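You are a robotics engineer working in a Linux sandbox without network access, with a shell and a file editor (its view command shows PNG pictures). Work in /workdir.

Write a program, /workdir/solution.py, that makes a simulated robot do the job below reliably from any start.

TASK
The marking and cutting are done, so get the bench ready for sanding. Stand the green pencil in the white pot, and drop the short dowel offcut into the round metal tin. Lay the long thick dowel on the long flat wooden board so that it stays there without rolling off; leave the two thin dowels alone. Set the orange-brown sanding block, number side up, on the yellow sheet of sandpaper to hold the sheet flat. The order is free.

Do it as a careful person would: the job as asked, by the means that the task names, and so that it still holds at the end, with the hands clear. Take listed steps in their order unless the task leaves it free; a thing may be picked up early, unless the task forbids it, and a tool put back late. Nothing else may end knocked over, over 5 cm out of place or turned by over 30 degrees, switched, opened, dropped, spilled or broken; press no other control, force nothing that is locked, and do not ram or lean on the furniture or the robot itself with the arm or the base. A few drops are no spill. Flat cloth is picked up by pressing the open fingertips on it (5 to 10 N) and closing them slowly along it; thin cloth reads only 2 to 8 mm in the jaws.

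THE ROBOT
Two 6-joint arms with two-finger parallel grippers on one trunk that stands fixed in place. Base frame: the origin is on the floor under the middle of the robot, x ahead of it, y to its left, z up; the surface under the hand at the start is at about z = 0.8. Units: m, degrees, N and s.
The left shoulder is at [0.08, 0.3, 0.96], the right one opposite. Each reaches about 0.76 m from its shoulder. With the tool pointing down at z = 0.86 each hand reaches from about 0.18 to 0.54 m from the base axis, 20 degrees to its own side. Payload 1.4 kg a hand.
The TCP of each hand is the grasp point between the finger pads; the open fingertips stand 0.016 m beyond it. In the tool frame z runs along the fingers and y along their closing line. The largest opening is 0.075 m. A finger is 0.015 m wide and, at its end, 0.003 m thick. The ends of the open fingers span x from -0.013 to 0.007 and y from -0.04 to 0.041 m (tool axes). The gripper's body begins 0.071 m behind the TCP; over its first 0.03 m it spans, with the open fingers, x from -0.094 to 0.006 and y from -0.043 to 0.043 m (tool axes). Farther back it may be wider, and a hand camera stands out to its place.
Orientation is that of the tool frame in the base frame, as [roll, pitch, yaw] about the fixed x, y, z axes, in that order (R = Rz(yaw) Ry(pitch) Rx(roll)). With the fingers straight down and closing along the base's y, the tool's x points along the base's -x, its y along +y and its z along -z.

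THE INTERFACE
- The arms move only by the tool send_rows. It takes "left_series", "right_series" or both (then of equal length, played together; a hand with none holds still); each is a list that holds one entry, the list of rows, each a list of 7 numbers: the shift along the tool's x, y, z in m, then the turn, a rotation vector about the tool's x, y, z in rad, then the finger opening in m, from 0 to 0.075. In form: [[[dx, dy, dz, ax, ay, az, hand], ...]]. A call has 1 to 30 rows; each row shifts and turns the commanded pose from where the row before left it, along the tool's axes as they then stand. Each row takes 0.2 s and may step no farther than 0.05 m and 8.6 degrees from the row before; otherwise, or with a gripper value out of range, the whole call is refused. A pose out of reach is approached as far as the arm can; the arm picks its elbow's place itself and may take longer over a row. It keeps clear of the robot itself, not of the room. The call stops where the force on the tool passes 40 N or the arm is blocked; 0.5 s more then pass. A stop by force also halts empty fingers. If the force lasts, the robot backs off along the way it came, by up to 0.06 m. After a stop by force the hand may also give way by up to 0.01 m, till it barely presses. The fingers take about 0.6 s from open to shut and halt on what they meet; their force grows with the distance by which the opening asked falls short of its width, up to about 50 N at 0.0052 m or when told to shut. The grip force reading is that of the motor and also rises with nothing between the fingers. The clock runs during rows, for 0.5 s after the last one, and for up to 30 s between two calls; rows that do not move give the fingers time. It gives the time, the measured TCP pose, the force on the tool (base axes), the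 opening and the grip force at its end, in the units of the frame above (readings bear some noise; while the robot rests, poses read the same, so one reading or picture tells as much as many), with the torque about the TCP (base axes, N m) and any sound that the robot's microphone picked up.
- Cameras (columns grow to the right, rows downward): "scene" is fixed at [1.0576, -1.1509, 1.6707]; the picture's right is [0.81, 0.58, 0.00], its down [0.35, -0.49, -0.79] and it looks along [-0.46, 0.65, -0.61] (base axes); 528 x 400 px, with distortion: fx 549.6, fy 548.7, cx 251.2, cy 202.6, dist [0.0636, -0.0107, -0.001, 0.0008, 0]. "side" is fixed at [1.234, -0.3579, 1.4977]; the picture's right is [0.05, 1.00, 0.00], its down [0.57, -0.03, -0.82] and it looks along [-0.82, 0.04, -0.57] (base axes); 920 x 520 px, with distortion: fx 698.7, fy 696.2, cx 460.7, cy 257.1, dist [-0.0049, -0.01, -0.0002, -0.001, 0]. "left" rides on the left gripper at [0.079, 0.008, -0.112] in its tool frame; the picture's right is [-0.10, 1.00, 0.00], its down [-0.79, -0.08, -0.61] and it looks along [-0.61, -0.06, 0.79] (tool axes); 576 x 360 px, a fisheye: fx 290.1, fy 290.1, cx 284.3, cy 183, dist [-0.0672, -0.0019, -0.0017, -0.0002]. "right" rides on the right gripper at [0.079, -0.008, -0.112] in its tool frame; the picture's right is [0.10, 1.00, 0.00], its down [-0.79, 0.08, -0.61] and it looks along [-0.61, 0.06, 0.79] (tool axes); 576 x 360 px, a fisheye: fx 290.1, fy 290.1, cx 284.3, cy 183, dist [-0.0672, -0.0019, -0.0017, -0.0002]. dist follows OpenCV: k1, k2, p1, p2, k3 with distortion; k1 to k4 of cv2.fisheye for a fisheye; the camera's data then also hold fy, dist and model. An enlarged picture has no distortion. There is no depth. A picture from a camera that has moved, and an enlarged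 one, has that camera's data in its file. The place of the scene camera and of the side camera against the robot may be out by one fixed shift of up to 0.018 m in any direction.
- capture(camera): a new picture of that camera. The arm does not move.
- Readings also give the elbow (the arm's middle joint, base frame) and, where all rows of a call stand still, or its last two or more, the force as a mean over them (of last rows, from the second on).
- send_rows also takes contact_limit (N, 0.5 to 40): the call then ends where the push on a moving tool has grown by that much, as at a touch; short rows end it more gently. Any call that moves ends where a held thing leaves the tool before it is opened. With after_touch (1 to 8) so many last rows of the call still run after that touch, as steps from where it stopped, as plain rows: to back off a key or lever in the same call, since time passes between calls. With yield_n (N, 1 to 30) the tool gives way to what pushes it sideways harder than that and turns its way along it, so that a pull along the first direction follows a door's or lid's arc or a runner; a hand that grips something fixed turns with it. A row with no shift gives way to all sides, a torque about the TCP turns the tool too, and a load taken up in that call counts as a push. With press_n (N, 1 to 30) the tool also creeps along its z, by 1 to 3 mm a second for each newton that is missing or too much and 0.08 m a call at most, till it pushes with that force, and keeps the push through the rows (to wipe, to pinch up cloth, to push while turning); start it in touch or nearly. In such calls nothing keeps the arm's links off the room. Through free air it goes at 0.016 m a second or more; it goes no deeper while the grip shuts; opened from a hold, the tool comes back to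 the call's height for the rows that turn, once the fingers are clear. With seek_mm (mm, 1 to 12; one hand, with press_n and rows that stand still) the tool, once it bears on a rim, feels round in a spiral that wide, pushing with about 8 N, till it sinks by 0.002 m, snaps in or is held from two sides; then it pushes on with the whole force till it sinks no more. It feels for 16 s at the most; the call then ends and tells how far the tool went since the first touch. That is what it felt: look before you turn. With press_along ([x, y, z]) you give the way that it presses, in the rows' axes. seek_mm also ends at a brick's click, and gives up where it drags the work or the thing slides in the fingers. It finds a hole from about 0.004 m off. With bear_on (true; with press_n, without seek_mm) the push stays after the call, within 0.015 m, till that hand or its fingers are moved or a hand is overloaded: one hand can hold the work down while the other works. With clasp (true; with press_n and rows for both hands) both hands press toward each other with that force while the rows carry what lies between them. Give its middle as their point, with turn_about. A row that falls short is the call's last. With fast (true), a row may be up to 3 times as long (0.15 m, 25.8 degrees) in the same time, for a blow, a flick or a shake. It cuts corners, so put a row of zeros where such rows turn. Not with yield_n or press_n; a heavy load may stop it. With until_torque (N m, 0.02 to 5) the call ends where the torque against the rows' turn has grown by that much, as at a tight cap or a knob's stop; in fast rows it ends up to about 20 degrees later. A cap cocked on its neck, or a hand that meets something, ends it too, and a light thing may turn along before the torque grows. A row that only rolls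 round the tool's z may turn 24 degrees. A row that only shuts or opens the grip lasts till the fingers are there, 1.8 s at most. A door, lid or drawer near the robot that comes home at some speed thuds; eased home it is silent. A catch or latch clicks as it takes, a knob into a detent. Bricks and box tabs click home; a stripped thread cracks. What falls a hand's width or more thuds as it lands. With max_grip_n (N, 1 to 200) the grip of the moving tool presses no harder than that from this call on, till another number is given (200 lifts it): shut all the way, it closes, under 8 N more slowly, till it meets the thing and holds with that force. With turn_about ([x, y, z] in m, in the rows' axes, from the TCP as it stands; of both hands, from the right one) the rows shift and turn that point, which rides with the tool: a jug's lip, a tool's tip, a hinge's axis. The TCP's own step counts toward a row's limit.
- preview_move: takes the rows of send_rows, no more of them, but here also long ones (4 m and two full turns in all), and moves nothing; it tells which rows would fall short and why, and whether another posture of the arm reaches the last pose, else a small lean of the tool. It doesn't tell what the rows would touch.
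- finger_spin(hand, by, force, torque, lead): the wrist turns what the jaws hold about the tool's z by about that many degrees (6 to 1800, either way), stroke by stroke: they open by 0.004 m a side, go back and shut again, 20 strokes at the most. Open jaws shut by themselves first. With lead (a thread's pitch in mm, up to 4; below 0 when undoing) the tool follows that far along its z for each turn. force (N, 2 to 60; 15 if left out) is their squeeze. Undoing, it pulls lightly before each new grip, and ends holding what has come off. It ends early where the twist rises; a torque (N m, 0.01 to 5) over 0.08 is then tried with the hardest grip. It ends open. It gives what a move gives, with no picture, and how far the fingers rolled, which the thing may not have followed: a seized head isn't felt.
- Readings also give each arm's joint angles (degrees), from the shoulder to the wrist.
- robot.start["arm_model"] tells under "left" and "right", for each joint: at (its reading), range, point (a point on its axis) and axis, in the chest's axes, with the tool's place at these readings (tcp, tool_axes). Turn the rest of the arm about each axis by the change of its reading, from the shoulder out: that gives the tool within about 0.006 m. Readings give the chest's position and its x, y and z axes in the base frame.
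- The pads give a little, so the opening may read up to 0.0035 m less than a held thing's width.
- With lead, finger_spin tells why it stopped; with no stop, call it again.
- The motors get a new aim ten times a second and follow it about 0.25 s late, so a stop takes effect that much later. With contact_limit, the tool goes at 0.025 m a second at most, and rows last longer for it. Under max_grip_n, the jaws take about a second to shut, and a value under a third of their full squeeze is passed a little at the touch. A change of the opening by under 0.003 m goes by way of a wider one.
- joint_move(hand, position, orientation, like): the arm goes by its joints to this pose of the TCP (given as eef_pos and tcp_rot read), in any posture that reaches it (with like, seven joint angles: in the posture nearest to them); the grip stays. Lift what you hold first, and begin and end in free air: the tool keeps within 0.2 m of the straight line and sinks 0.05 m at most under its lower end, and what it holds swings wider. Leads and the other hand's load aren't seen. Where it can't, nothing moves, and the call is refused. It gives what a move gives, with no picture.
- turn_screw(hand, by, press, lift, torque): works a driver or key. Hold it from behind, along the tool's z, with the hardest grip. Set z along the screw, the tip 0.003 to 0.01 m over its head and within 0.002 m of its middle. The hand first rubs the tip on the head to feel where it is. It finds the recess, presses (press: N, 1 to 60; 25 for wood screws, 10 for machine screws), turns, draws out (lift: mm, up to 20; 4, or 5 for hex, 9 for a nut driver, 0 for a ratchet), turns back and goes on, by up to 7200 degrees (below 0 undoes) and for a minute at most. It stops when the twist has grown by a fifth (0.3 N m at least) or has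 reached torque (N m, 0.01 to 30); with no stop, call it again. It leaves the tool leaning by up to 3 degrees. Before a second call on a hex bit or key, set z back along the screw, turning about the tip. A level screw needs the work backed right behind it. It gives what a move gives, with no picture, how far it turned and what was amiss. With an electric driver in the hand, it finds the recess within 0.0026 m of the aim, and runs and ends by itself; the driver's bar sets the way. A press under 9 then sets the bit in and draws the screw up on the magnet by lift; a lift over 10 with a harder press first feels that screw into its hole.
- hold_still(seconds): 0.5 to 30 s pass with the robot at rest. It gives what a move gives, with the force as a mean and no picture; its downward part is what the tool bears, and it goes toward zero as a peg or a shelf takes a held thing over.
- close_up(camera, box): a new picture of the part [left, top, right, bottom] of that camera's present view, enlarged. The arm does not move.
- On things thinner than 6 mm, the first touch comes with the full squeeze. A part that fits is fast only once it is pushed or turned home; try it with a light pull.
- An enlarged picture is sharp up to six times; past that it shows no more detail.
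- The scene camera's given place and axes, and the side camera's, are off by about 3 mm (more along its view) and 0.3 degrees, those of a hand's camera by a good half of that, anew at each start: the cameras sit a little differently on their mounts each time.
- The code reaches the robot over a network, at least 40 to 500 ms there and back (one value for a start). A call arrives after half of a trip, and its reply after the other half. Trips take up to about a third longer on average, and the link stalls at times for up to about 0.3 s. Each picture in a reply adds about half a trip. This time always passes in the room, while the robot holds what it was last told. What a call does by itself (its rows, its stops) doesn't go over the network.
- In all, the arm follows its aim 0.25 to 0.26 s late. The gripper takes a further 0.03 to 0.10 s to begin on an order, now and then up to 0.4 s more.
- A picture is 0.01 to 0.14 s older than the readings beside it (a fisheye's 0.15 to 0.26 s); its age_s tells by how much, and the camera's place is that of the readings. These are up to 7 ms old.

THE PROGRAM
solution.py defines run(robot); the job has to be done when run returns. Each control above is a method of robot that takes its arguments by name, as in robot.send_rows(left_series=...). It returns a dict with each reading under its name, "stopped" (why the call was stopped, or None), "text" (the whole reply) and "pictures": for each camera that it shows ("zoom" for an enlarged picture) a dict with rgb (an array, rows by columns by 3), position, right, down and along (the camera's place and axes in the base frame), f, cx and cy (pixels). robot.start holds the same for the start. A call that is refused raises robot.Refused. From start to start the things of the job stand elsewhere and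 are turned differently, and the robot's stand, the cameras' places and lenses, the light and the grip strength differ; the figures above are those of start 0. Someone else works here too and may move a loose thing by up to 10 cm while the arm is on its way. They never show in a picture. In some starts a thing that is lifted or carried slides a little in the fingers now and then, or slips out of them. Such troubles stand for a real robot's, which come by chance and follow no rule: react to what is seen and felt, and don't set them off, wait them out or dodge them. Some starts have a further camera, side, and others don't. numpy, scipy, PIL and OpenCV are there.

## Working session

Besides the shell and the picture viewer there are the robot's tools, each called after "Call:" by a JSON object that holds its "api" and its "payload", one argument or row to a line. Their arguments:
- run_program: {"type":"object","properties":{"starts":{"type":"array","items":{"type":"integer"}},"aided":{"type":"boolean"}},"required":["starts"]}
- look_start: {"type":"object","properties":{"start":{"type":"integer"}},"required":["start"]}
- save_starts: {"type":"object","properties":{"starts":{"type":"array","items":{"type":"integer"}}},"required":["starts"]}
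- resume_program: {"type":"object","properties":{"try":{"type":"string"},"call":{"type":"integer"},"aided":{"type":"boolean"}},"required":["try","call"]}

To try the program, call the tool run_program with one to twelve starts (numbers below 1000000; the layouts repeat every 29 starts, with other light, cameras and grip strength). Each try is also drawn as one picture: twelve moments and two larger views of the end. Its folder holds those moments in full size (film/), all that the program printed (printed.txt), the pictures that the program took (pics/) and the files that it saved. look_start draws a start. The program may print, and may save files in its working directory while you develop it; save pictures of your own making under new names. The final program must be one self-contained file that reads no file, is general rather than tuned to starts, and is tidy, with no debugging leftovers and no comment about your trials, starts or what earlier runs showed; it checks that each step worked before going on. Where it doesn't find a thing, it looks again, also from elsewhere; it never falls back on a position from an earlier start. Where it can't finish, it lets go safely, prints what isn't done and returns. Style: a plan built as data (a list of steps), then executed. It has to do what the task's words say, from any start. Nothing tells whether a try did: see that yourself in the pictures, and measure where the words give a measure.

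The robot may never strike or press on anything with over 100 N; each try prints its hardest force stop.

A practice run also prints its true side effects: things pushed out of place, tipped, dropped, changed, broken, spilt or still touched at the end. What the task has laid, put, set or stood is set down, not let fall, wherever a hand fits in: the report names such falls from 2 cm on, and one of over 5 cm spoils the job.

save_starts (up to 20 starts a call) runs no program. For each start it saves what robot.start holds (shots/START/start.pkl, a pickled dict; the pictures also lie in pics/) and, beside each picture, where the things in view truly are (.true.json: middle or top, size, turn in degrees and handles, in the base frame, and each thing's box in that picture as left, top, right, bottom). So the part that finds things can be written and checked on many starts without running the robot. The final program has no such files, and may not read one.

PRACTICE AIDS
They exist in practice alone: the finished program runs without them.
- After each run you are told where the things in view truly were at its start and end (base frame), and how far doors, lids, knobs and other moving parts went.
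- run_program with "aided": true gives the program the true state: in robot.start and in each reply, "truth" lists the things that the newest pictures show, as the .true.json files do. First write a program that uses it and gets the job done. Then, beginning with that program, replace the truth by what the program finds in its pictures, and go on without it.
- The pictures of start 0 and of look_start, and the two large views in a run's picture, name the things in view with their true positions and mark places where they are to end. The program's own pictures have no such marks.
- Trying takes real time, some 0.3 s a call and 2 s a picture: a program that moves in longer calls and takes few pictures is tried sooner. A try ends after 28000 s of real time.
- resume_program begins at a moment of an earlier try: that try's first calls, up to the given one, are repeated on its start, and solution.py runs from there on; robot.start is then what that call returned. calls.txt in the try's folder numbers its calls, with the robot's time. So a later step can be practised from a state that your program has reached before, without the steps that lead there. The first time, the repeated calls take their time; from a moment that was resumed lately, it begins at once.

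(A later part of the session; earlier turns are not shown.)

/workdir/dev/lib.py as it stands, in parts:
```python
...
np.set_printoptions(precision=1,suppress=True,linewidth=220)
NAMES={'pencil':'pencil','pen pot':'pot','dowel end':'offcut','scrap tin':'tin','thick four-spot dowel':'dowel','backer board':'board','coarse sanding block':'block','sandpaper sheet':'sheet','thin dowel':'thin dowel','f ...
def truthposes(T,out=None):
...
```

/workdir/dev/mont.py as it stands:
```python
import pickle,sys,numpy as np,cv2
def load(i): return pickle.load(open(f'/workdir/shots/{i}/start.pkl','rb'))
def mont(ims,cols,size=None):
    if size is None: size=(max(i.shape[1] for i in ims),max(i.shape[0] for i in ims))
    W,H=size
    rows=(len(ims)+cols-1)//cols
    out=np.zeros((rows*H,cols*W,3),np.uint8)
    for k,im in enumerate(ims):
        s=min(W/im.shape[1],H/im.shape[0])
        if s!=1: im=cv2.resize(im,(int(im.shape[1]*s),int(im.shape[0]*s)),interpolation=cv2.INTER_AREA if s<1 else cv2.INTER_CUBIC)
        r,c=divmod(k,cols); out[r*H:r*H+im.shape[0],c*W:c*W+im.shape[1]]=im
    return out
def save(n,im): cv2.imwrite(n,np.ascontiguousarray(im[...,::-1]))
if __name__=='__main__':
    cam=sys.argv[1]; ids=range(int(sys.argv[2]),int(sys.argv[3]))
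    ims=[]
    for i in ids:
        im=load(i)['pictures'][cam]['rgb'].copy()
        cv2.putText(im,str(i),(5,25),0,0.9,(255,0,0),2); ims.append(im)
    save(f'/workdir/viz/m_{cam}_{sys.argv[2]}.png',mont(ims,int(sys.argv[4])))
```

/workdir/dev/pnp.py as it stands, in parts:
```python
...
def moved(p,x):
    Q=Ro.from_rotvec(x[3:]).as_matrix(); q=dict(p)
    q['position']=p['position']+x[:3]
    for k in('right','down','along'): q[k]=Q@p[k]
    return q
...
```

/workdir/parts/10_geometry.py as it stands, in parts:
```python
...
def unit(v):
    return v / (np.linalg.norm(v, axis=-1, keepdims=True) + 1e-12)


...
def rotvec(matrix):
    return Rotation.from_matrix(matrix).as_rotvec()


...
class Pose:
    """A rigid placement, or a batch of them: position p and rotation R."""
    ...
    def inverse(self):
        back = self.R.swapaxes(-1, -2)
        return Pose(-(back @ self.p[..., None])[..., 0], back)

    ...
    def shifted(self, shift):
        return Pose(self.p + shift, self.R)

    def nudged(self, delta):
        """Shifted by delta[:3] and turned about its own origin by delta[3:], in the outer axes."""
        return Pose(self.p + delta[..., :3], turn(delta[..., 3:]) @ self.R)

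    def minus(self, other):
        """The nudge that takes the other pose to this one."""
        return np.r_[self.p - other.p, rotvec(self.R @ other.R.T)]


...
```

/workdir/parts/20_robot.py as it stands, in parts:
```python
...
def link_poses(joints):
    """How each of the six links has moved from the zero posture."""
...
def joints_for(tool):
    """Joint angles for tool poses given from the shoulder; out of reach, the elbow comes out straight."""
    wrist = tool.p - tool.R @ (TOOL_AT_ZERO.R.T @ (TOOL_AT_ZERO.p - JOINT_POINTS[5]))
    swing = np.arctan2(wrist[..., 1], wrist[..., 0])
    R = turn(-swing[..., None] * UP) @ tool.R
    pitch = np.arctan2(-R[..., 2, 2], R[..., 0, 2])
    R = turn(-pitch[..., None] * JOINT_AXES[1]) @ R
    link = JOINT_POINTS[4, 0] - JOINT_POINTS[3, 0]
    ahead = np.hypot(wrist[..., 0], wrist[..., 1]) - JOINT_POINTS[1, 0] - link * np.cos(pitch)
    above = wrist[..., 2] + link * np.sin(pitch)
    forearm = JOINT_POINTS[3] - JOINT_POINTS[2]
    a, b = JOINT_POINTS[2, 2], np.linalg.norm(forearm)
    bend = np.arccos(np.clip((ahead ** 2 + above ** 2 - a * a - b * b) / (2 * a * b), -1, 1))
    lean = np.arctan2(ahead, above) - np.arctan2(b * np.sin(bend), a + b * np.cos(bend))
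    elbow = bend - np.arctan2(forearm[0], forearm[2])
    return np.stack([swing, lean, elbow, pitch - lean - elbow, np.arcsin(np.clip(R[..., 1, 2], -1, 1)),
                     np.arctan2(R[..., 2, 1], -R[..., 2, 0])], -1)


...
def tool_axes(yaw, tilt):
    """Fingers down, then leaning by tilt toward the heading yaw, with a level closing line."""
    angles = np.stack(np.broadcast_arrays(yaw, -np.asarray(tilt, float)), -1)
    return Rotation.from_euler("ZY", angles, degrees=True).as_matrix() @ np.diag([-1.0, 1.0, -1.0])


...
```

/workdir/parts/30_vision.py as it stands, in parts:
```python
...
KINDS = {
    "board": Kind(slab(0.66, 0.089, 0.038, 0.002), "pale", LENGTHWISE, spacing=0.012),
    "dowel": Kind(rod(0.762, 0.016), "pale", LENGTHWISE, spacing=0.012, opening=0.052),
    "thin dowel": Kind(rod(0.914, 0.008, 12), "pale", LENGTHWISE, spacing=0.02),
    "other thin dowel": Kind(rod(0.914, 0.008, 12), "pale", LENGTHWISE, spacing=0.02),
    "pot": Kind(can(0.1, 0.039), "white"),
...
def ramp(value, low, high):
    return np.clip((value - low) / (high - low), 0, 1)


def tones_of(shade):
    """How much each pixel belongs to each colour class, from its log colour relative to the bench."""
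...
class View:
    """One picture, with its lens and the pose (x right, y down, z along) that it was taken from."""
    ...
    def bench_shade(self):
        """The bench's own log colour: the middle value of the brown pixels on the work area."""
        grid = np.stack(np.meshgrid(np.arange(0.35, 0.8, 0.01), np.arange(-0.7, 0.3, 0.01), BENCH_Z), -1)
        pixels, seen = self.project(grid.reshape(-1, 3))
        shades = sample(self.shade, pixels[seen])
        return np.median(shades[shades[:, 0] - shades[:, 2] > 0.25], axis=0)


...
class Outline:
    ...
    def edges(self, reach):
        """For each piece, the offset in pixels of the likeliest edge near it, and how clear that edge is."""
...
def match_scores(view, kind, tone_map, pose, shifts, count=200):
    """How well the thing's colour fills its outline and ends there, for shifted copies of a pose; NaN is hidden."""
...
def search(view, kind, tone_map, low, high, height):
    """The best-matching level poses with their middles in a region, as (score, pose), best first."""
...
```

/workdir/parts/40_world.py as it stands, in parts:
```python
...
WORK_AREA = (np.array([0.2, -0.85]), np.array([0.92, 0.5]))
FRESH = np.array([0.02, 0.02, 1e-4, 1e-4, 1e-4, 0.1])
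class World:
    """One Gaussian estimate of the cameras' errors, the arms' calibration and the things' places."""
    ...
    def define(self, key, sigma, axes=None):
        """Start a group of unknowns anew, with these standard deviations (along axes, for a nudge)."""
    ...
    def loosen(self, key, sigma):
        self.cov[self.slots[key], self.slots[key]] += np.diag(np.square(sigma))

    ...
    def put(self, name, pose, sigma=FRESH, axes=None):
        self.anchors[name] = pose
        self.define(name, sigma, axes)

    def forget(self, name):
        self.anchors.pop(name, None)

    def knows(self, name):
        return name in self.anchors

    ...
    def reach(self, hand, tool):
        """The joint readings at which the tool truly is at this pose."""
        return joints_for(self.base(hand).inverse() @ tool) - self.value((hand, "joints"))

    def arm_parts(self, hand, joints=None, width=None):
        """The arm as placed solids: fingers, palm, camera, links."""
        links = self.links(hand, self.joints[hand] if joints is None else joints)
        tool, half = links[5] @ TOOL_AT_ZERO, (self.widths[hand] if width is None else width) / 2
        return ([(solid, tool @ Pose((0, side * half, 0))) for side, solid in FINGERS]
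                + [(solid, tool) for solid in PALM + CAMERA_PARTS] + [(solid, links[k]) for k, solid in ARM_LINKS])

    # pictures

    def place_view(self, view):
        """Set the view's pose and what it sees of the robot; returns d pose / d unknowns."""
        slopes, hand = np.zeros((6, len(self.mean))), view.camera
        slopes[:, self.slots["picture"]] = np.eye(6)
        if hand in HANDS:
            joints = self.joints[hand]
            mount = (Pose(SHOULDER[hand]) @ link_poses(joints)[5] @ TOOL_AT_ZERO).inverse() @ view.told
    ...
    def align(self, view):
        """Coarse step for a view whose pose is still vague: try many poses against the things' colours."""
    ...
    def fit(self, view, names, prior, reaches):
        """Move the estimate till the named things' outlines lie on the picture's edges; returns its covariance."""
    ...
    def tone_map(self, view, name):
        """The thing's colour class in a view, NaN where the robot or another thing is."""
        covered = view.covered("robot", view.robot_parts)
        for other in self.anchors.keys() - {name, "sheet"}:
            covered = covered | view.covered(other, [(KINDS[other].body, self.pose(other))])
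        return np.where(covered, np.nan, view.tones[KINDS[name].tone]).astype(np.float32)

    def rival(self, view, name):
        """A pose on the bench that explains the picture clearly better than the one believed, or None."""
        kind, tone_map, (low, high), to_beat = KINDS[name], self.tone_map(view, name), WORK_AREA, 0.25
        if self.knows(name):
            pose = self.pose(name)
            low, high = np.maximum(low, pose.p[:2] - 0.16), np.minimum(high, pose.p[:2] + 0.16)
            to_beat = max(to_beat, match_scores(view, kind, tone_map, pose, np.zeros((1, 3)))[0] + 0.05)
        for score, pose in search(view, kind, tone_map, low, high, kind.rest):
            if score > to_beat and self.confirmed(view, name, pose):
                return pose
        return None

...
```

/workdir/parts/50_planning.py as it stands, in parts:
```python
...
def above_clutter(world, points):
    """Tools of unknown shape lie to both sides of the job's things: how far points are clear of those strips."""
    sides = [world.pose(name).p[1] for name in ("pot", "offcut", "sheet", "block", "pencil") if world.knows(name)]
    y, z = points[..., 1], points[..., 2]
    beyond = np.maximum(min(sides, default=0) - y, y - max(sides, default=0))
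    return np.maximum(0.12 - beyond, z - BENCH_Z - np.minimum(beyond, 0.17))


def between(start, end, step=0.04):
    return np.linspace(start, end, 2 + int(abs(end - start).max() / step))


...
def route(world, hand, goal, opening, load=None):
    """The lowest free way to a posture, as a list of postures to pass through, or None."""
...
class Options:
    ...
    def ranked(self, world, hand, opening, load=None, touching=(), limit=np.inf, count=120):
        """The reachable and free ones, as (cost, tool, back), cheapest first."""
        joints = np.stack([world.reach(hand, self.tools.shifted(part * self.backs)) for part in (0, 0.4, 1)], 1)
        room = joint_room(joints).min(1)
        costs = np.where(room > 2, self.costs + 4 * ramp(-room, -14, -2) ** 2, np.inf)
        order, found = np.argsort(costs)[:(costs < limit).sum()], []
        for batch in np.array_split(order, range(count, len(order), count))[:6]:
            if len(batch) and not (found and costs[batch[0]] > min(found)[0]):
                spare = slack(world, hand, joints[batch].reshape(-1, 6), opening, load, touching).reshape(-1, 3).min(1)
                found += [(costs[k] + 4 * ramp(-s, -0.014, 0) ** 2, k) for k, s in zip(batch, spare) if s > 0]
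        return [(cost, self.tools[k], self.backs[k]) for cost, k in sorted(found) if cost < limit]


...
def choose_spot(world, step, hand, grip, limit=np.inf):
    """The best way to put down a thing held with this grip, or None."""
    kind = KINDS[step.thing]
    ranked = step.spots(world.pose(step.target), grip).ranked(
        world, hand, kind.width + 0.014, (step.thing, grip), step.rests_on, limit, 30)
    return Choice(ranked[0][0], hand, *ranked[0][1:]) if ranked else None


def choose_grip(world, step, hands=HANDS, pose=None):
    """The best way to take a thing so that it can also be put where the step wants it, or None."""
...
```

```bash
cd /workdir; export OPENBLAS_NUM_THREADS=1; python3 - <<'E'
p='parts/50_planning.py'; s=open(p).read()
s=s.replace("np.maximum(0.12 - beyond, z - BENCH_Z - np.minimum(beyond, 0.17))","np.maximum(0.18 - beyond, z - BENCH_Z - 0.15)")
s=s.replace("ramp(-s, -0.014, 0)","ramp(-s, -0.01, 0)")
open(p,'w').write(s)
p='parts/30_vision.py'; s=open(p).read()
s=s.replace('spacing=0.012, opening=0.052)','spacing=0.012, opening=0.048)')
open(p,'w').write(s)

p='parts/40_world.py'; s=open(p).read()
a=s.index('    def rival(')
s=s[:a]+'''    def trial(self, view, name, pose, sigma, axes=None):
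        """Fit a thing's outline starting from this pose, without keeping it; returns (support, fitted pose)."""
        saved = self.mean.copy(), self.cov.copy(), dict(self.anchors)
        self.put(name, pose, sigma, axes)
        self.fit(view, [name], self.mean.copy(), (5, 3, 2))
        outline, pose = self.outline(view, name), self.pose(name)
        self.mean, self.cov, self.anchors = saved
        self.place_view(view)
        return outline.support() * (outline.share > 0.25), pose

    def rival(self, view, name):
        """A pose on the bench that explains the picture clearly better than the one believed, or None."""
        kind, tone_map, (low, high), to_beat = KINDS[name], self.tone_map(view, name), WORK_AREA, 0.25
        if self.knows(name):
            pose, support = self.pose(name), self.outline(view, name).support()
            low, high = np.maximum(low, pose.p[:2] - 0.16), np.minimum(high, pose.p[:2] + 0.16)
            to_beat = max(to_beat, match_scores(view, kind, tone_map, pose, np.zeros((1, 3)))[0] + 0.05)
            nearby, pose = self.trial(view, name, pose, FRESH)
            if nearby > max(0.6, support + 0.2):
                return pose
        for score, pose in search(view, kind, tone_map, low, high, kind.rest):
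            if score > to_beat:
                support, pose = self.trial(view, name, pose, FRESH)
                if support > 0.6:
                    return pose
        return None

    def observe(self, camera, picture, wanted=()):
        """Take in a picture: register it, follow the known things and seek the wanted ones. Returns the view."""
        view = View(camera, picture)
        self.define("picture", [7e-4] * 3 + [2e-3] * 3 if camera in HANDS else [2e-4] * 6)
        for name in self.anchors:
            self.loosen(name, [4e-4, 4e-4, 0, 0, 0, 2e-4 / KINDS[name].size[0]])
        if camera in HANDS:
            self.loosen((camera, "base"), [5e-4] * 3 + [0] * 3)
            self.loosen((camera, "joints"), [7e-4] * 6)
        self.place_view(view)
        if camera not in self.bench_shades:
            self.bench_shades[camera] = view.bench_shade()
        view.tones = tones_of(view.shade - self.bench_shades[camera])
        prior = self.mean.copy()
        if self.anchors:
            self.align(view)
            self.fit(view, list(self.anchors), prior, (8, 5, 3, 2))
        view.moved = []
        for name in wanted:
            pose = self.rival(view, name)
            if pose is not None:
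                view.moved.append(name)
                view.masks.pop(name, None)
                self.put(name, pose)
                prior[self.slots[name]] = 0
        if view.moved:
            self.fit(view, list(self.anchors), prior, (5, 3))
        outlines = {name: self.outline(view, name) for name in self.anchors}
        view.share = {name: outline.share for name, outline in outlines.items()}
        view.support = {name: outline.support() for name, outline in outlines.items()}
        view.seen = {name for name in outlines if view.support[name] > 0.5 and view.share[name] > 0.15}
        self.cov = self.fit(view, [name for name in outlines if view.support[name] > 0.4], prior, (3, 2))
        return view
'''
open(p,'w').write(s)
E
cat > parts/60_rig.py <<'E'


# ---------------------------------------------------------------- moving and looking

class Trouble(Exception):
    """An attempt cannot go on as planned."""


PARKED = np.radians([0, -5, 0, 80, 0, 0])
IN_FINGERS = np.array([0.004, 0.0007, 0.004, 0.004, 0.06, 0.01])


class Rig:
    """The robot, driven by where its tools truly are."""

    def __init__(self, robot):
        self.robot, self.world = robot, World()
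        self.fixed_cameras = [camera for camera in ("scene", "side") if camera in robot.start["pictures"]]
        self.read, self.loads = {}, dict.fromkeys(HANDS)
        self.note(robot.start)
        self.aims, self.openings = dict(self.read), dict.fromkeys(HANDS, OPEN)

    def note(self, reply):
        for hand in HANDS:
            turned = Rotation.from_euler("xyz", reply[f"{hand}_tcp_rot"], degrees=True)
            self.read[hand] = Pose(reply[f"{hand}_eef_pos"], turned.as_matrix())
            self.world.joints[hand] = joints_for(self.read[hand].shifted(-SHOULDER[hand]))
            self.world.widths[hand] = reply[f"{hand}_width"]
            if self.loads[hand]:
                name, grip = self.loads[hand]
                tool = self.world.tool(hand)
                self.world.put(name, tool @ grip.inverse(), IN_FINGERS, tool.R)

    def send(self, hand, aims, openings=None, **options):
        """Command these poses, one a row. Returns why the call was stopped, if it was."""
        openings = [self.openings[hand]] * len(aims) if openings is None else openings
        for first in range(0, len(aims), 30):
            rows = []
            for aim, opening in zip(aims[first:first + 30], openings[first:]):
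                step = self.aims[hand].inverse() @ aim
                rows.append([*map(float, step.p), *map(float, rotvec(step.R)), float(opening)])
                self.aims[hand], self.openings[hand] = aim, opening
            reply = self.robot.send_rows(**{f"{hand}_series": [rows]}, **options)
            self.note(reply)
            if reply["stopped"] or any("out of reach" in key for key in reply):
                self.aims[hand] = self.read[hand]
                return reply["stopped"] or "out of reach"
        return None

    def follow(self, hand, joints, speed, keep_lead):
        """Move through close-set postures, starting and ending gently. The arm trails its command; with keep_lead
        the command stays as far ahead as it is now."""
        poses = Pose(SHOULDER[hand]) @ link_poses(joints)[5] @ TOOL_AT_ZERO
        lead = self.aims[hand].minus(self.read[hand])
        turns = Rotation.from_matrix(poses.R[1:] @ poses.R[:-1].swapaxes(1, 2)).magnitude()
        way = np.r_[0, np.cumsum(np.hypot(np.linalg.norm(np.diff(poses.p, axis=0), axis=1), 0.3 * turns) + 1e-9)]
        count = int(np.ceil(1.3 * way[-1] / (0.2 * speed)))
        pace = np.minimum(np.sin((np.arange(count) + 0.5) / count * np.pi) * 1.6, 1)
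        parts = np.cumsum(pace) / pace.sum()
        rows = np.stack([np.interp(parts * way[-1], way, column) for column in joints.T], -1)
        aims = Pose(SHOULDER[hand]) @ link_poses(rows)[5] @ TOOL_AT_ZERO
        aims = aims.nudged(np.outer(np.ones(count) if keep_lead else 1 - parts, lead))
        stopped = self.send(hand, [aims[k] for k in (*range(count), -1)])
        self.check_load(hand)
        if stopped:
            raise Trouble(f"the {hand} arm was stopped: {stopped}")

    def travel(self, hand, goal):
        """Go to a posture by a free way."""
        stops = route(self.world, hand, goal, max(self.world.widths[hand], self.openings[hand]), self.loads[hand])
        if stops is None:
            raise Trouble(f"no free way for the {hand} hand")
        stops = [self.world.joints[hand], *stops]
        path = np.vstack([between(a, b, 0.02) for a, b in zip(stops, stops[1:])])
        self.follow(hand, path, 0.1 if self.loads[hand] else 0.17, keep_lead=False)

    def glide(self, hand, tool, speed=0.06):
        """Go straight to a tool pose."""
        start = self.world.tool(hand)
        line = start.nudged(np.outer(np.linspace(0, 1, 15), tool.minus(start)))
        self.follow(hand, np.clip(self.world.reach(hand, line), JOINT_LOW, JOINT_HIGH), speed, keep_lead=True)

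    def settle(self, hand, tool, tolerance=0.0012, speed=0.04):
        """Go straight to a tool pose and work off the joints' friction; returns the distance left."""
        for _ in range(6):
            self.glide(hand, tool, speed)
            miss = np.linalg.norm(tool.p - self.world.tool(hand).p)
            if miss < tolerance or np.linalg.norm(self.aims[hand].p - self.read[hand].p) + miss > 0.016:
                break
        return miss

    def jaws(self, hand, opening, rows=1, wait=2):
        """Change the opening over so many rows."""
        openings = np.r_[np.linspace(self.world.widths[hand], opening, rows + 1)[1:], [opening] * wait]
        self.send(hand, [self.aims[hand]] * len(openings), np.clip(openings, 0, OPEN))

    def holds(self, hand, name):
        return abs(self.world.widths[hand] - KINDS[name].width + 0.001) < 0.004

    def check_load(self, hand):
        if self.loads[hand] and not self.holds(hand, self.loads[hand][0]):
            name, self.loads[hand] = self.loads[hand][0], None
            self.world.forget(name)
            raise Trouble(f"the {name} slipped out of the fingers")

    def look(self, camera, wanted=()):
        """Take a picture and learn from it, also how a held thing sits in the fingers."""
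        view = self.world.observe(camera, self.robot.capture(camera=camera)["pictures"][camera], wanted)
        for hand, load in self.loads.items():
            if load and load[0] in view.seen:
                self.loads[hand] = load[0], self.world.pose(load[0]).inverse() @ self.world.tool(hand)
        return view

    def park(self, hand):
        self.travel(hand, PARKED)
E
cat > parts/70_job.py <<'E'


# ---------------------------------------------------------------- the job

class Step:
    def __init__(self, words, thing, target, grips, spots, rests_on=()):
        self.words, self.thing, self.target = words, thing, target
        self.grips, self.spots, self.rests_on = grips, spots, rests_on


PLAN = [
    Step("lay the thick dowel on the board", "dowel", "board", dowel_grips, along_board, ("board",)),
    Step("stand the pencil in the pot", "pencil", "pot", pencil_grips, into_pot),
    Step("drop the offcut into the tin", "offcut", "tin", offcut_grips, into_tin),
    Step("set the sanding block on the sandpaper", "block", "sheet", block_grips, onto_sheet, ("bench",)),
]
LOOKOUTS = {"right": [(0.38, -0.3, 1.0, 0, 8), (0.46, -0.46, 0.98, -25, 12), (0.44, -0.16, 0.97, 45, 10)],
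            "left": [(0.42, 0.14, 0.99, -25, 8), (0.48, 0.04, 0.96, -60, 15)]}


def survey(rig):
    world = rig.world
    for hand in HANDS:
        rig.glide(hand, world.tool(hand).shifted(UP * 0.1), 0.15)
        rig.follow(hand, between(world.joints[hand], PARKED), 0.17, keep_lead=False)
    for camera in rig.fixed_cameras:
        rig.look(camera, [name for name in KINDS if not world.knows(name)])
    for hand in HANDS:
        for *place, yaw, tilt in LOOKOUTS[hand]:
            rig.travel(hand, world.reach(hand, Pose(place, tool_axes(yaw, tilt))))
            rig.look(hand, [name for name in KINDS if not world.knows(name) or KINDS[name].long])
        rig.park(hand)


def find(rig, name, hand):
    """Make sure of where a thing is now."""
    for camera in (hand, *rig.fixed_cameras):
        if name in rig.look(camera, [name]).seen:
            return
    raise Trouble(f"the {name} is not to be seen")


def pick(rig, step):
    world, name = rig.world, step.thing
    for _ in range(4):
        choice = choose_grip(world, step)
        if choice is None:
            raise Trouble(f"the {name} cannot be gripped where it is")
        hand, planned = choice.hand, world.pose(name)
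        grip = planned.inverse() @ choice.tool
        other = HANDS[hand == HANDS[0]]
        if abs(world.joints[other] - PARKED).max() > 0.1:
            rig.park(other)
        rig.jaws(hand, KINDS[name].opening)
        rig.travel(hand, world.reach(hand, choice.tool.shifted(choice.back)))
        find(rig, name, hand)
        if np.linalg.norm(world.pose(name).p - planned.p) < 0.008:
            break
    rig.settle(hand, (world.pose(name) @ grip).shifted(0.6 * choice.back), 0.003)
    rig.look(hand, [name])
    miss = rig.settle(hand, world.pose(name) @ grip)
    print("pick miss", miss)
    rig.jaws(hand, 0.0, 4, 4)
    if not rig.holds(hand, name):
        raise Trouble(f"the fingers missed the {name}")
    grip = world.pose(name).inverse() @ world.tool(hand)
    rig.loads[hand] = name, grip
    rig.glide(hand, world.tool(hand).shifted(0.5 * choice.back))
    rig.look(hand)
    return hand


def place(rig, step, hand):
    world, name = rig.world, step.thing
    for _ in range(4):
        choice = choose_spot(world, step, hand, rig.loads[hand][1])
        if choice is None:
            raise Trouble(f"the {step.target} cannot be reached with the {name}")
        planned = world.pose(step.target)
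        goal = planned.inverse() @ choice.tool @ rig.loads[hand][1].inverse()
        rig.travel(hand, world.reach(hand, choice.tool.shifted(choice.back)))
        rig.look(hand)
        for camera in rig.fixed_cameras:
            rig.look(camera, [step.target])
        if np.linalg.norm(world.pose(step.target).p - planned.p) < 0.008:
            break
    tool = world.pose(step.target) @ goal @ rig.loads[hand][1]
    rig.settle(hand, tool.shifted(choice.back), 0.004)
    rig.settle(hand, tool.shifted(unit(choice.back) * 0.01), 0.003)
    miss = rig.settle(hand, tool, speed=0.02)
    print("place miss", miss)
    rig.look(hand)
    rig.loads[hand] = None
    rig.jaws(hand, min(OPEN, KINDS[name].width + 0.005), 8, 4)
    rig.jaws(hand, min(OPEN, KINDS[name].width + 0.016), 6, 3)
    rig.look(hand)
    tool = world.tool(hand)
    rig.glide(hand, tool.shifted(0.03 * UP - 0.07 * tool.R[:, 2] if name == "pencil" else unit(choice.back) * 0.07))
    rig.look(hand)


def run(robot):
    rig = Rig(robot)
    survey(rig)
    for step in PLAN:
        try:
            place(rig, step, pick(rig, step))
        except Trouble as trouble:
            print(f"{step.words}: {trouble}")
            for hand in HANDS:
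                if rig.world.tool(hand).p[2] < 0.9:
                    rig.loads[hand] = None
                    rig.jaws(hand, 0.06)
                    rig.glide(hand, rig.world.tool(hand).shifted(UP * 0.07))
    for hand in HANDS:
        rig.park(hand)
    for camera in rig.fixed_cameras:
        rig.look(camera)
E
cat > dev/debug.py <<'E'


# ---- development wrapper (not part of the final program)
import pickle as _pickle, time as _time, traceback as _tb
np.set_printoptions(precision=1, suppress=True, linewidth=220)
_NAMES={'pencil':'pencil','pen pot':'pot','dowel end':'offcut','scrap tin':'tin','thick four-spot dowel':'dowel','backer board':'board','coarse sanding block':'block','sandpaper sheet':'sheet'}
_LOG=[];_T=[0];_N=[0]
class _Spy:
    def __init__(s,robot): s._r=robot; s.start=robot.start; s.Refused=robot.Refused; _LOG.append(('start',{},robot.start))
    def __getattr__(s,n):
        f=getattr(s._r,n)
        def g(**k):
            r=f(**k); _N[0]+=1; _LOG.append((n,k,dict(r))); _T[0]=r.get('t',_T[0])
            if r.get('stopped'): print(f'#{_N[0]} STOPPED',r['stopped'])
            for key in r:
                if 'sound' in key or 'reach' in key or 'heard' in key: print(f'#{_N[0]} NOTE',key,r[key])
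            return r
        return g
def _show(w,v,label):
    im=v.rgb.copy()
    for n in w.anchors:
        o=w.outline(v,n); off,cl=o.edges(3); g=(cl>.5)&(abs(off)<1.6)
        for uv,col in((o.pixels[g],(0,255,255)),(o.pixels[~g],(255,0,0))):
            for q in uv: cv2.circle(im,tuple((q*16).astype(int)),10,col,-1,cv2.LINE_AA,4)
    cv2.putText(im,label,(5,22),0,.7,(255,255,0),2); return im
_look=Rig.look
def _dlook(s,camera,*a,**k):
    w=s.world; before=_pickle.dumps((w.mean,w.cov,{n:(p.p,p.R) for n,p in w.anchors.items()},dict(w.joints),dict(w.widths),dict(w.bench_shades),{h:l and (l[0],l[1].p,l[1].R) for h,l in s.loads.items()}))
    t=_time.process_time(); v=_look(s,camera,*a,**k); _LOG.append(('look',dict(camera=camera,args=a,call=_N[0]),before))
    o=f'#{_N[0]} t{_T[0]:.0f} {camera} {_time.process_time()-t:.1f}s '+''.join(str(min(9,int(v.support[n]*10))) if v.share.get(n,0)>.1 else '-' for n in KINDS)+f' moved {v.moved}'
    T={_NAMES[t['name']]:np.array(t['centre']) for t in _LOG[-2][2].get('truth',[]) if t['name'] in _NAMES}
    d={n:(w.pose(n).p-T[n])*1e3 for n in T if w.knows(n)}
    if len(d)>=5 or not hasattr(s,'_off'): s._off=np.median(list(d.values()),0)*(1,1,0) if d else np.zeros(3)
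    o+=''.join(f' {n}{e-s._off}' for n,e in d.items() if np.linalg.norm(e-s._off)>5)
    for h,l in s.loads.items():
        if l: g=l[1].inverse(); o+=f' | {l[0]} in hand {g.p*1e3} ax {np.degrees(g.R[:,0])} w {w.widths[h]*1e3:.1f}'
    print(o); cv2.imwrite(f'v{_N[0]:03d}.jpg',_show(w,v,f'{_N[0]} {camera}')[...,::-1]); return v
Rig.look=_dlook
_settle=Rig.settle
def _dsettle(s,hand,tool,*a,**k):
    n=_N[0]; m=_settle(s,hand,tool,*a,**k); r=_LOG[-1][2]
    print(f'#{_N[0]} settle x{_N[0]-n} to {tool.p*1e3} err {(s.world.tool(hand).p-tool.p)*1e3} lead {(s.aims[hand].p-s.read[hand].p)*1e3} F {np.array(r[hand+"_force"])}'); return m
Rig.settle=_dsettle
_jaws=Rig.jaws
def _djaws(s,hand,opening,*a,**k):
    p=s.world.tool(hand).p; _jaws(s,hand,opening,*a,**k); r=_LOG[-1][2]
    print(f'#{_N[0]} jaws {opening*1e3:.0f} -> {s.world.widths[hand]*1e3:.1f} grip {r[hand+"_grasp_force"]} moved {(s.world.tool(hand).p-p)*1e3}')
Rig.jaws=_djaws
_run=run
def run(robot):
    try: _run(_Spy(robot))
    except Exception: print(_tb.format_exc())
    _pickle.dump(_LOG,open('log.pkl','wb'))
E
cat > dev/build.sh <<'E'
#!/bin/bash
cd /workdir; cat parts/*.py > solution.py
[ "$1" != final ] && cat dev/debug.py >> solution.py
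python3 -c "import ast;ast.parse(open('/workdir/solution.py').read())"; wc -l solution.py
E
chmod +x dev/build.sh; dev/build.sh; sed -i 's/\[1-6\]/[1-9]/' dev/lib.py; cd dev; python3 - <<'E'
from lib import *
w=World()
for h in HANDS:
    print(w.tool(h,PARKED).p*1e3)
    for *p,y,t in LOOKOUTS[h]: print(np.degrees(w.reach(h,Pose(p,tool_axes(y,t)))))
for p in [(0.397,-.3,.985),(0.19,-.627,.985)]: print(np.degrees(w.reach('right',Pose(p,tool_axes(0,0)))))
for i in range(12): s=load(i); print(s['right_eef_pos'],s['right_tcp_rot'],s['right_joint angles'])
E
```

```text
1186 solution.py
[ 315.5 -300.  1060.6]
[ 0.  13.  -5.3 74.3  0.   0. ]
[-21.9  36.5 -34.7  76.2  -0.7   3.1]
[ 21.1  30.9 -23.5  73.5   4.  -23.6]
[ 315.5  300.  1060.6]
[-24.   31.1 -28.4  79.2  -0.1   1. ]
[-31.7  61.9 -76.2  91.1  -7.   27.4]
[  0.   24.6 -16.6  82.    0.    0. ]
[-62.   22.  -12.9  80.9   0.  -62. ]
[0.3967, -0.3004, 0.8842] [179.6, -0.1, -179.9] [-0.2, 26.8, 0.0, 93.3, 60.0, 89.6, -0.3]
[0.1991, -0.6235, 0.8816] [-179.6, -0.5, 179.8] [-60.2, 25.0, 0.0, 96.7, 58.2, 90.6, -60.0]
[0.2108, -0.6186, 0.8814] [-179.8, -0.5, 179.9] [-58.3, 25.5, 0.0, 96.0, 58.5, 90.5, -58.3]
[0.1887, -0.627, 0.8814] [-179.8, -0.2, 179.9] [-62.0, 24.6, 0.0, 97.2, 58.1, 90.3, -61.9]
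[0.3977, -0.3003, 0.8854] [-179.5, 0.1, -179.5] [0.2, 26.7, 0.0, 93.2, 60.0, 90.5, -0.3]
[0.1884, -0.6267, 0.8814] [-179.8, -0.4, 179.7] [-62.0, 24.6, 0.0, 97.3, 58.1, 90.4, -61.8]
[0.1886, -0.6274, 0.8818] [-179.7, -0.4, 179.9] [-62.0, 24.6, 0.0, 97.2, 58.2, 90.5, -61.9]
[0.1878, -0.627, 0.8823] [-179.7, -0.6, 179.9] [-62.0, 24.6, 0.0, 97.2, 58.3, 90.7, -61.9]
[0.1954, -0.625, 0.8816] [-179.7, -0.7, 179.9] [-60.8, 25.0, 0.0, 96.8, 58.3, 90.7, -60.7]
[0.3987, -0.302, 0.886] [180.0, 0.5, -180.0] [-0.3, 26.6, 0.0, 93.2, 59.8, 90.0, -0.3]
[0.1879, -0.6263, 0.8817] [-180.0, -0.6, -180.0] [-62.0, 24.7, 0.0, 97.2, 58.4, 90.6, -62.0]
[0.1892, -0.626, 0.8813] [179.9, -0.2, 179.8] [-62.0, 24.7, 0.0, 97.2, 58.3, 90.1, -61.8]
```

```bash
cd /workdir; python3 - <<'E'
p='parts/70_job.py'; s=open(p).read()
a=s.index('LOOKOUTS = '); b=s.index('\n\ndef survey')
s=s[:a]+'''LOOKOUTS = {"right": np.radians([(0, 13, -5, 74, 0, 0), (-22, 36, -34, 76, 0, 0), (21, 30, -23, 73, 0, -25)]),
            "left": np.radians([(-24, 31, -28, 79, 0, 0), (-35, 35, -25, 68, 0, 25)])}
'''+s[b:]
s=s.replace('''        for *place, yaw, tilt in LOOKOUTS[hand]:
            rig.travel(hand, world.reach(hand, Pose(place, tool_axes(yaw, tilt))))''','''        for lookout in LOOKOUTS[hand]:
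            rig.travel(hand, lookout)''')
open(p,'w').write(s)
E
dev/build.sh
```

```text
1186 solution.py
```

Call:
{"api": "run_program", "payload": {
  "starts": [0],
  "aided": true
}}

```text
start 0: the program ran to its end; ended at 290 s after 143 calls; force stops 0; side effects: pen pot tipped; pen pot was pushed out of place; picture: runs/005_start0/film.png
truly, at the start (base frame, m): pencil middle [0.525, -0.286, 0.804], turned -82.0 degrees; pen pot middle [0.561, -0.638, 0.85], turned -158.0 degrees; dowel end middle [0.548, -0.509, 0.815], turned -111.0 degrees; scrap tin middle [0.623, -0.327, 0.835], turned -22.0 degrees; thick four-spot dowel middle [0.45, -0.33, 0.816], turned 90.0 degrees; backer board top top [0.331, -0.332, 0.838], turned 93.0 degrees; coarse sanding block middle [0.553, 0.095, 0.816], turned 18.0 degrees; sandpaper sheet middle [0.57, -0.11, 0.8], its own corners [[0.649, -0.154, 0.8], [0.629, -0.041, 0.8], [0.491, -0.065, 0.8], [0.511, -0.179, 0.8]], 100% lying open; tape measure middle [0.34, 0.32, 0.833], turned 110.0 degrees; backer board middle [0.331, -0.332, 0.819], turned 93.0 degrees; sander switch middle [0.451, 0.507, 0.887], slid to 0.0 (shut 0.0, open 0.016); palm sander middle [0.415, 0.524, 0.867], turned 164.0 degrees; battery pack middle [0.339, 0.568, 0.885], turned 162.0 degrees; fine sanding block middle [0.7, 0.33, 0.816], turned 82.0 degrees; thin dowel middle [0.747, -0.24, 0.808], turned 90.0 degrees; thin dowel middle [0.786, -0.27, 0.808], turned 90.0 degrees
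truly, at the end (base frame, m): pencil middle [0.546, -0.554, 0.81], turned -63.0 degrees; pen pot middle [0.562, -0.604, 0.837], turned -171.0 degrees; dowel end middle [0.645, -0.337, 0.82], turned -119.0 degrees; scrap tin middle [0.623, -0.327, 0.835], turned -22.0 degrees; thick four-spot dowel middle [0.316, -0.332, 0.854], turned 93.0 degrees; backer board top top [0.331, -0.332, 0.838], turned 93.0 degrees; coarse sanding block middle [0.568, -0.111, 0.816], turned 10.0 degrees; sandpaper sheet middle [0.57, -0.11, 0.8], its own corners [[0.649, -0.154, 0.8], [0.63, -0.041, 0.8], [0.492, -0.065, 0.801], [0.511, -0.178, 0.8]], 100% lying open; tape measure middle [0.34, 0.32, 0.833], turned 110.0 degrees; backer board middle [0.331, -0.332, 0.819], turned 93.0 degrees; sander switch middle [0.451, 0.507, 0.887], slid to 0.0 (shut 0.0, open 0.016); battery pack middle [0.339, 0.568, 0.885], turned 162.0 degrees; palm sander middle [0.415, 0.524, 0.867], turned 164.0 degrees
truly, parts that move: sander switch slides from 0 (shut) to 16 (open) mm: 0 at the start, 0 to 0 on the way, 0 at the end; drill direction switch slides from -6 (shut) to 6 (open) mm: 6 at the start, 6 to 6 on the way, 6 at the end; drill speed switch slides from 0 (shut) to 14 (open) mm: 0 at the start, 0 to 0 on the way, 0 at the end; drill trigger slides from 0 (shut) to 10 (open) mm: -0 at the start, -0 to -0 on the way, -0 at the end; spare bar clamp release lever turns from 0 (shut) to 22 (open) degrees: -0 at the start, -0 to -0 on the way, -0 at the end
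 86.3] pot[ -3.2 -33.7  13. ] offcut[-22.8   9.8  43.4] dowel[16.3  1.6  0.4]
#112 settle x1 to [533.4 114.  859.3] err [-0.4  0.6 -1.3] lead [-0.6 -0.  -4.5] F [-8.7 -6.4 -0.9]
#113 t238 right 0.7s --11--99-8- moved ['block'] pencil[ 13.3 -84.6  86.2] pot[ -3.1 -33.7  13. ] offcut[-22.8   9.8  43.4] dowel[16.4  1.7  0.4]
#118 settle x5 to [542.6 115.3 820.7] err [-0.2  0.6 -0.3] lead [-2.2 -5.4 -3.9] F [ 0.5 -0.1 -0.4]
pick miss 0.0007080821039494047
#119 jaws 0 -> 62.9 grip 49.1 moved [-0.7 -1.4  0.2]
#121 t251 right 0.3s --00--99-6- moved [] pencil[ 13.3 -84.6  86.2] pot[ -3.1 -33.7  13. ] offcut[-22.7   9.8  43.4] dowel[16.4  1.7  0.4] | block in hand [-2.4  0.   7.4] ax [-44.2   0.2  36.5] w 62.9
#123 t256 right 0.3s --05-889-60 moved [] pencil[ 13.6 -84.8  86.2] pot[ -2.7 -33.9  13. ] offcut[-22.5   9.7  43.4] dowel[16.6  1.6  0.4] | block in hand [-1.9 -0.4  7.4] ax [-44.1   0.1  36.6] w 62.9
#124 t256 scene 0.7s 40990979090 moved [] pencil[ 13.6 -84.8  86.2] pot[ -2.6 -33.9  13. ] offcut[-22.4   9.7  43.4] dowel[16.7  1.6  0.4] | block in hand [-1.9 -0.4  7.4] ax [-44.1   0.1  36.6] w 62.9
#125 t256 side 0.7s 909909590-0 moved [] pencil[ 13.7 -84.9  86.2] pot[ -2.6 -34.   13. ] offcut[-22.4   9.6  43.4] dowel[16.7  1.4  0.4] | block in hand [-1.9 -0.3  7.3] ax [-44.1   0.1  36.6] w 62.9
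#126 settle x1 to [555.2 -90.3 840.6] err [-1.8  0.4 -4.1] lead [ 6.9  0.1 15.5] F [ 2.8  2.2 -2.5]
#127 settle x1 to [555.2 -90.3 830.6] err [3.1 1.4 7.7] lead [ 3.8 -1.2  7.8] F [ 6.2  3.  -1.3]
#133 settle x6 to [555.2 -90.3 820.6] err [0.6 0.4 0.1] lead [ 1.6 -0.4  1.6] F [-1.  -0.6 -0.4]
place miss 0.0007203372666202224
#134 t272 right 0.3s ---2-489-60 moved [] pencil[ 13.8 -85.6  86.2] pot[ -2.6 -34.7  13. ] offcut[-22.3   8.8  43.4] dowel[16.7  0.9  0.4] | block in hand [-2.7 -0.7  6.9] ax [-44.    0.2  36.7] w 62.9
#135 jaws 69 -> 68.6 grip 0.1 moved [0.5 0.1 0.2]
#136 jaws 75 -> 72.5 grip 0.0 moved [0.1 0.  0.3]
#137 t279 right 0.3s --03-449-60 moved [] pencil[ 13.8 -85.6  86.2] pot[ -2.5 -34.7  13. ] offcut[-22.3   8.8  43.4] dowel[16.8  0.9  0.4]
#139 t282 right 0.3s --09-919-91 moved [] pencil[ 13.9 -85.7  86.2] pot[ -2.4 -34.8  13. ] offcut[-22.2   8.7  43.4] dowel[16.9  0.8  0.4]
#142 t288 scene 0.5s 50990989090 moved [] pencil[ 13.9 -85.5  86.2] pot[ -2.4 -34.6  13. ] offcut[-22.2   8.9  43.4] dowel[16.9  1.1  0.4]
#143 t288 side 0.5s 909909590-0 moved [] pencil[ 13.8 -85.3  86.2] pot[ -2.5 -34.4  13. ] offcut[-22.3   9.1  43.4] dowel[16.8  1.2  0.4]
```

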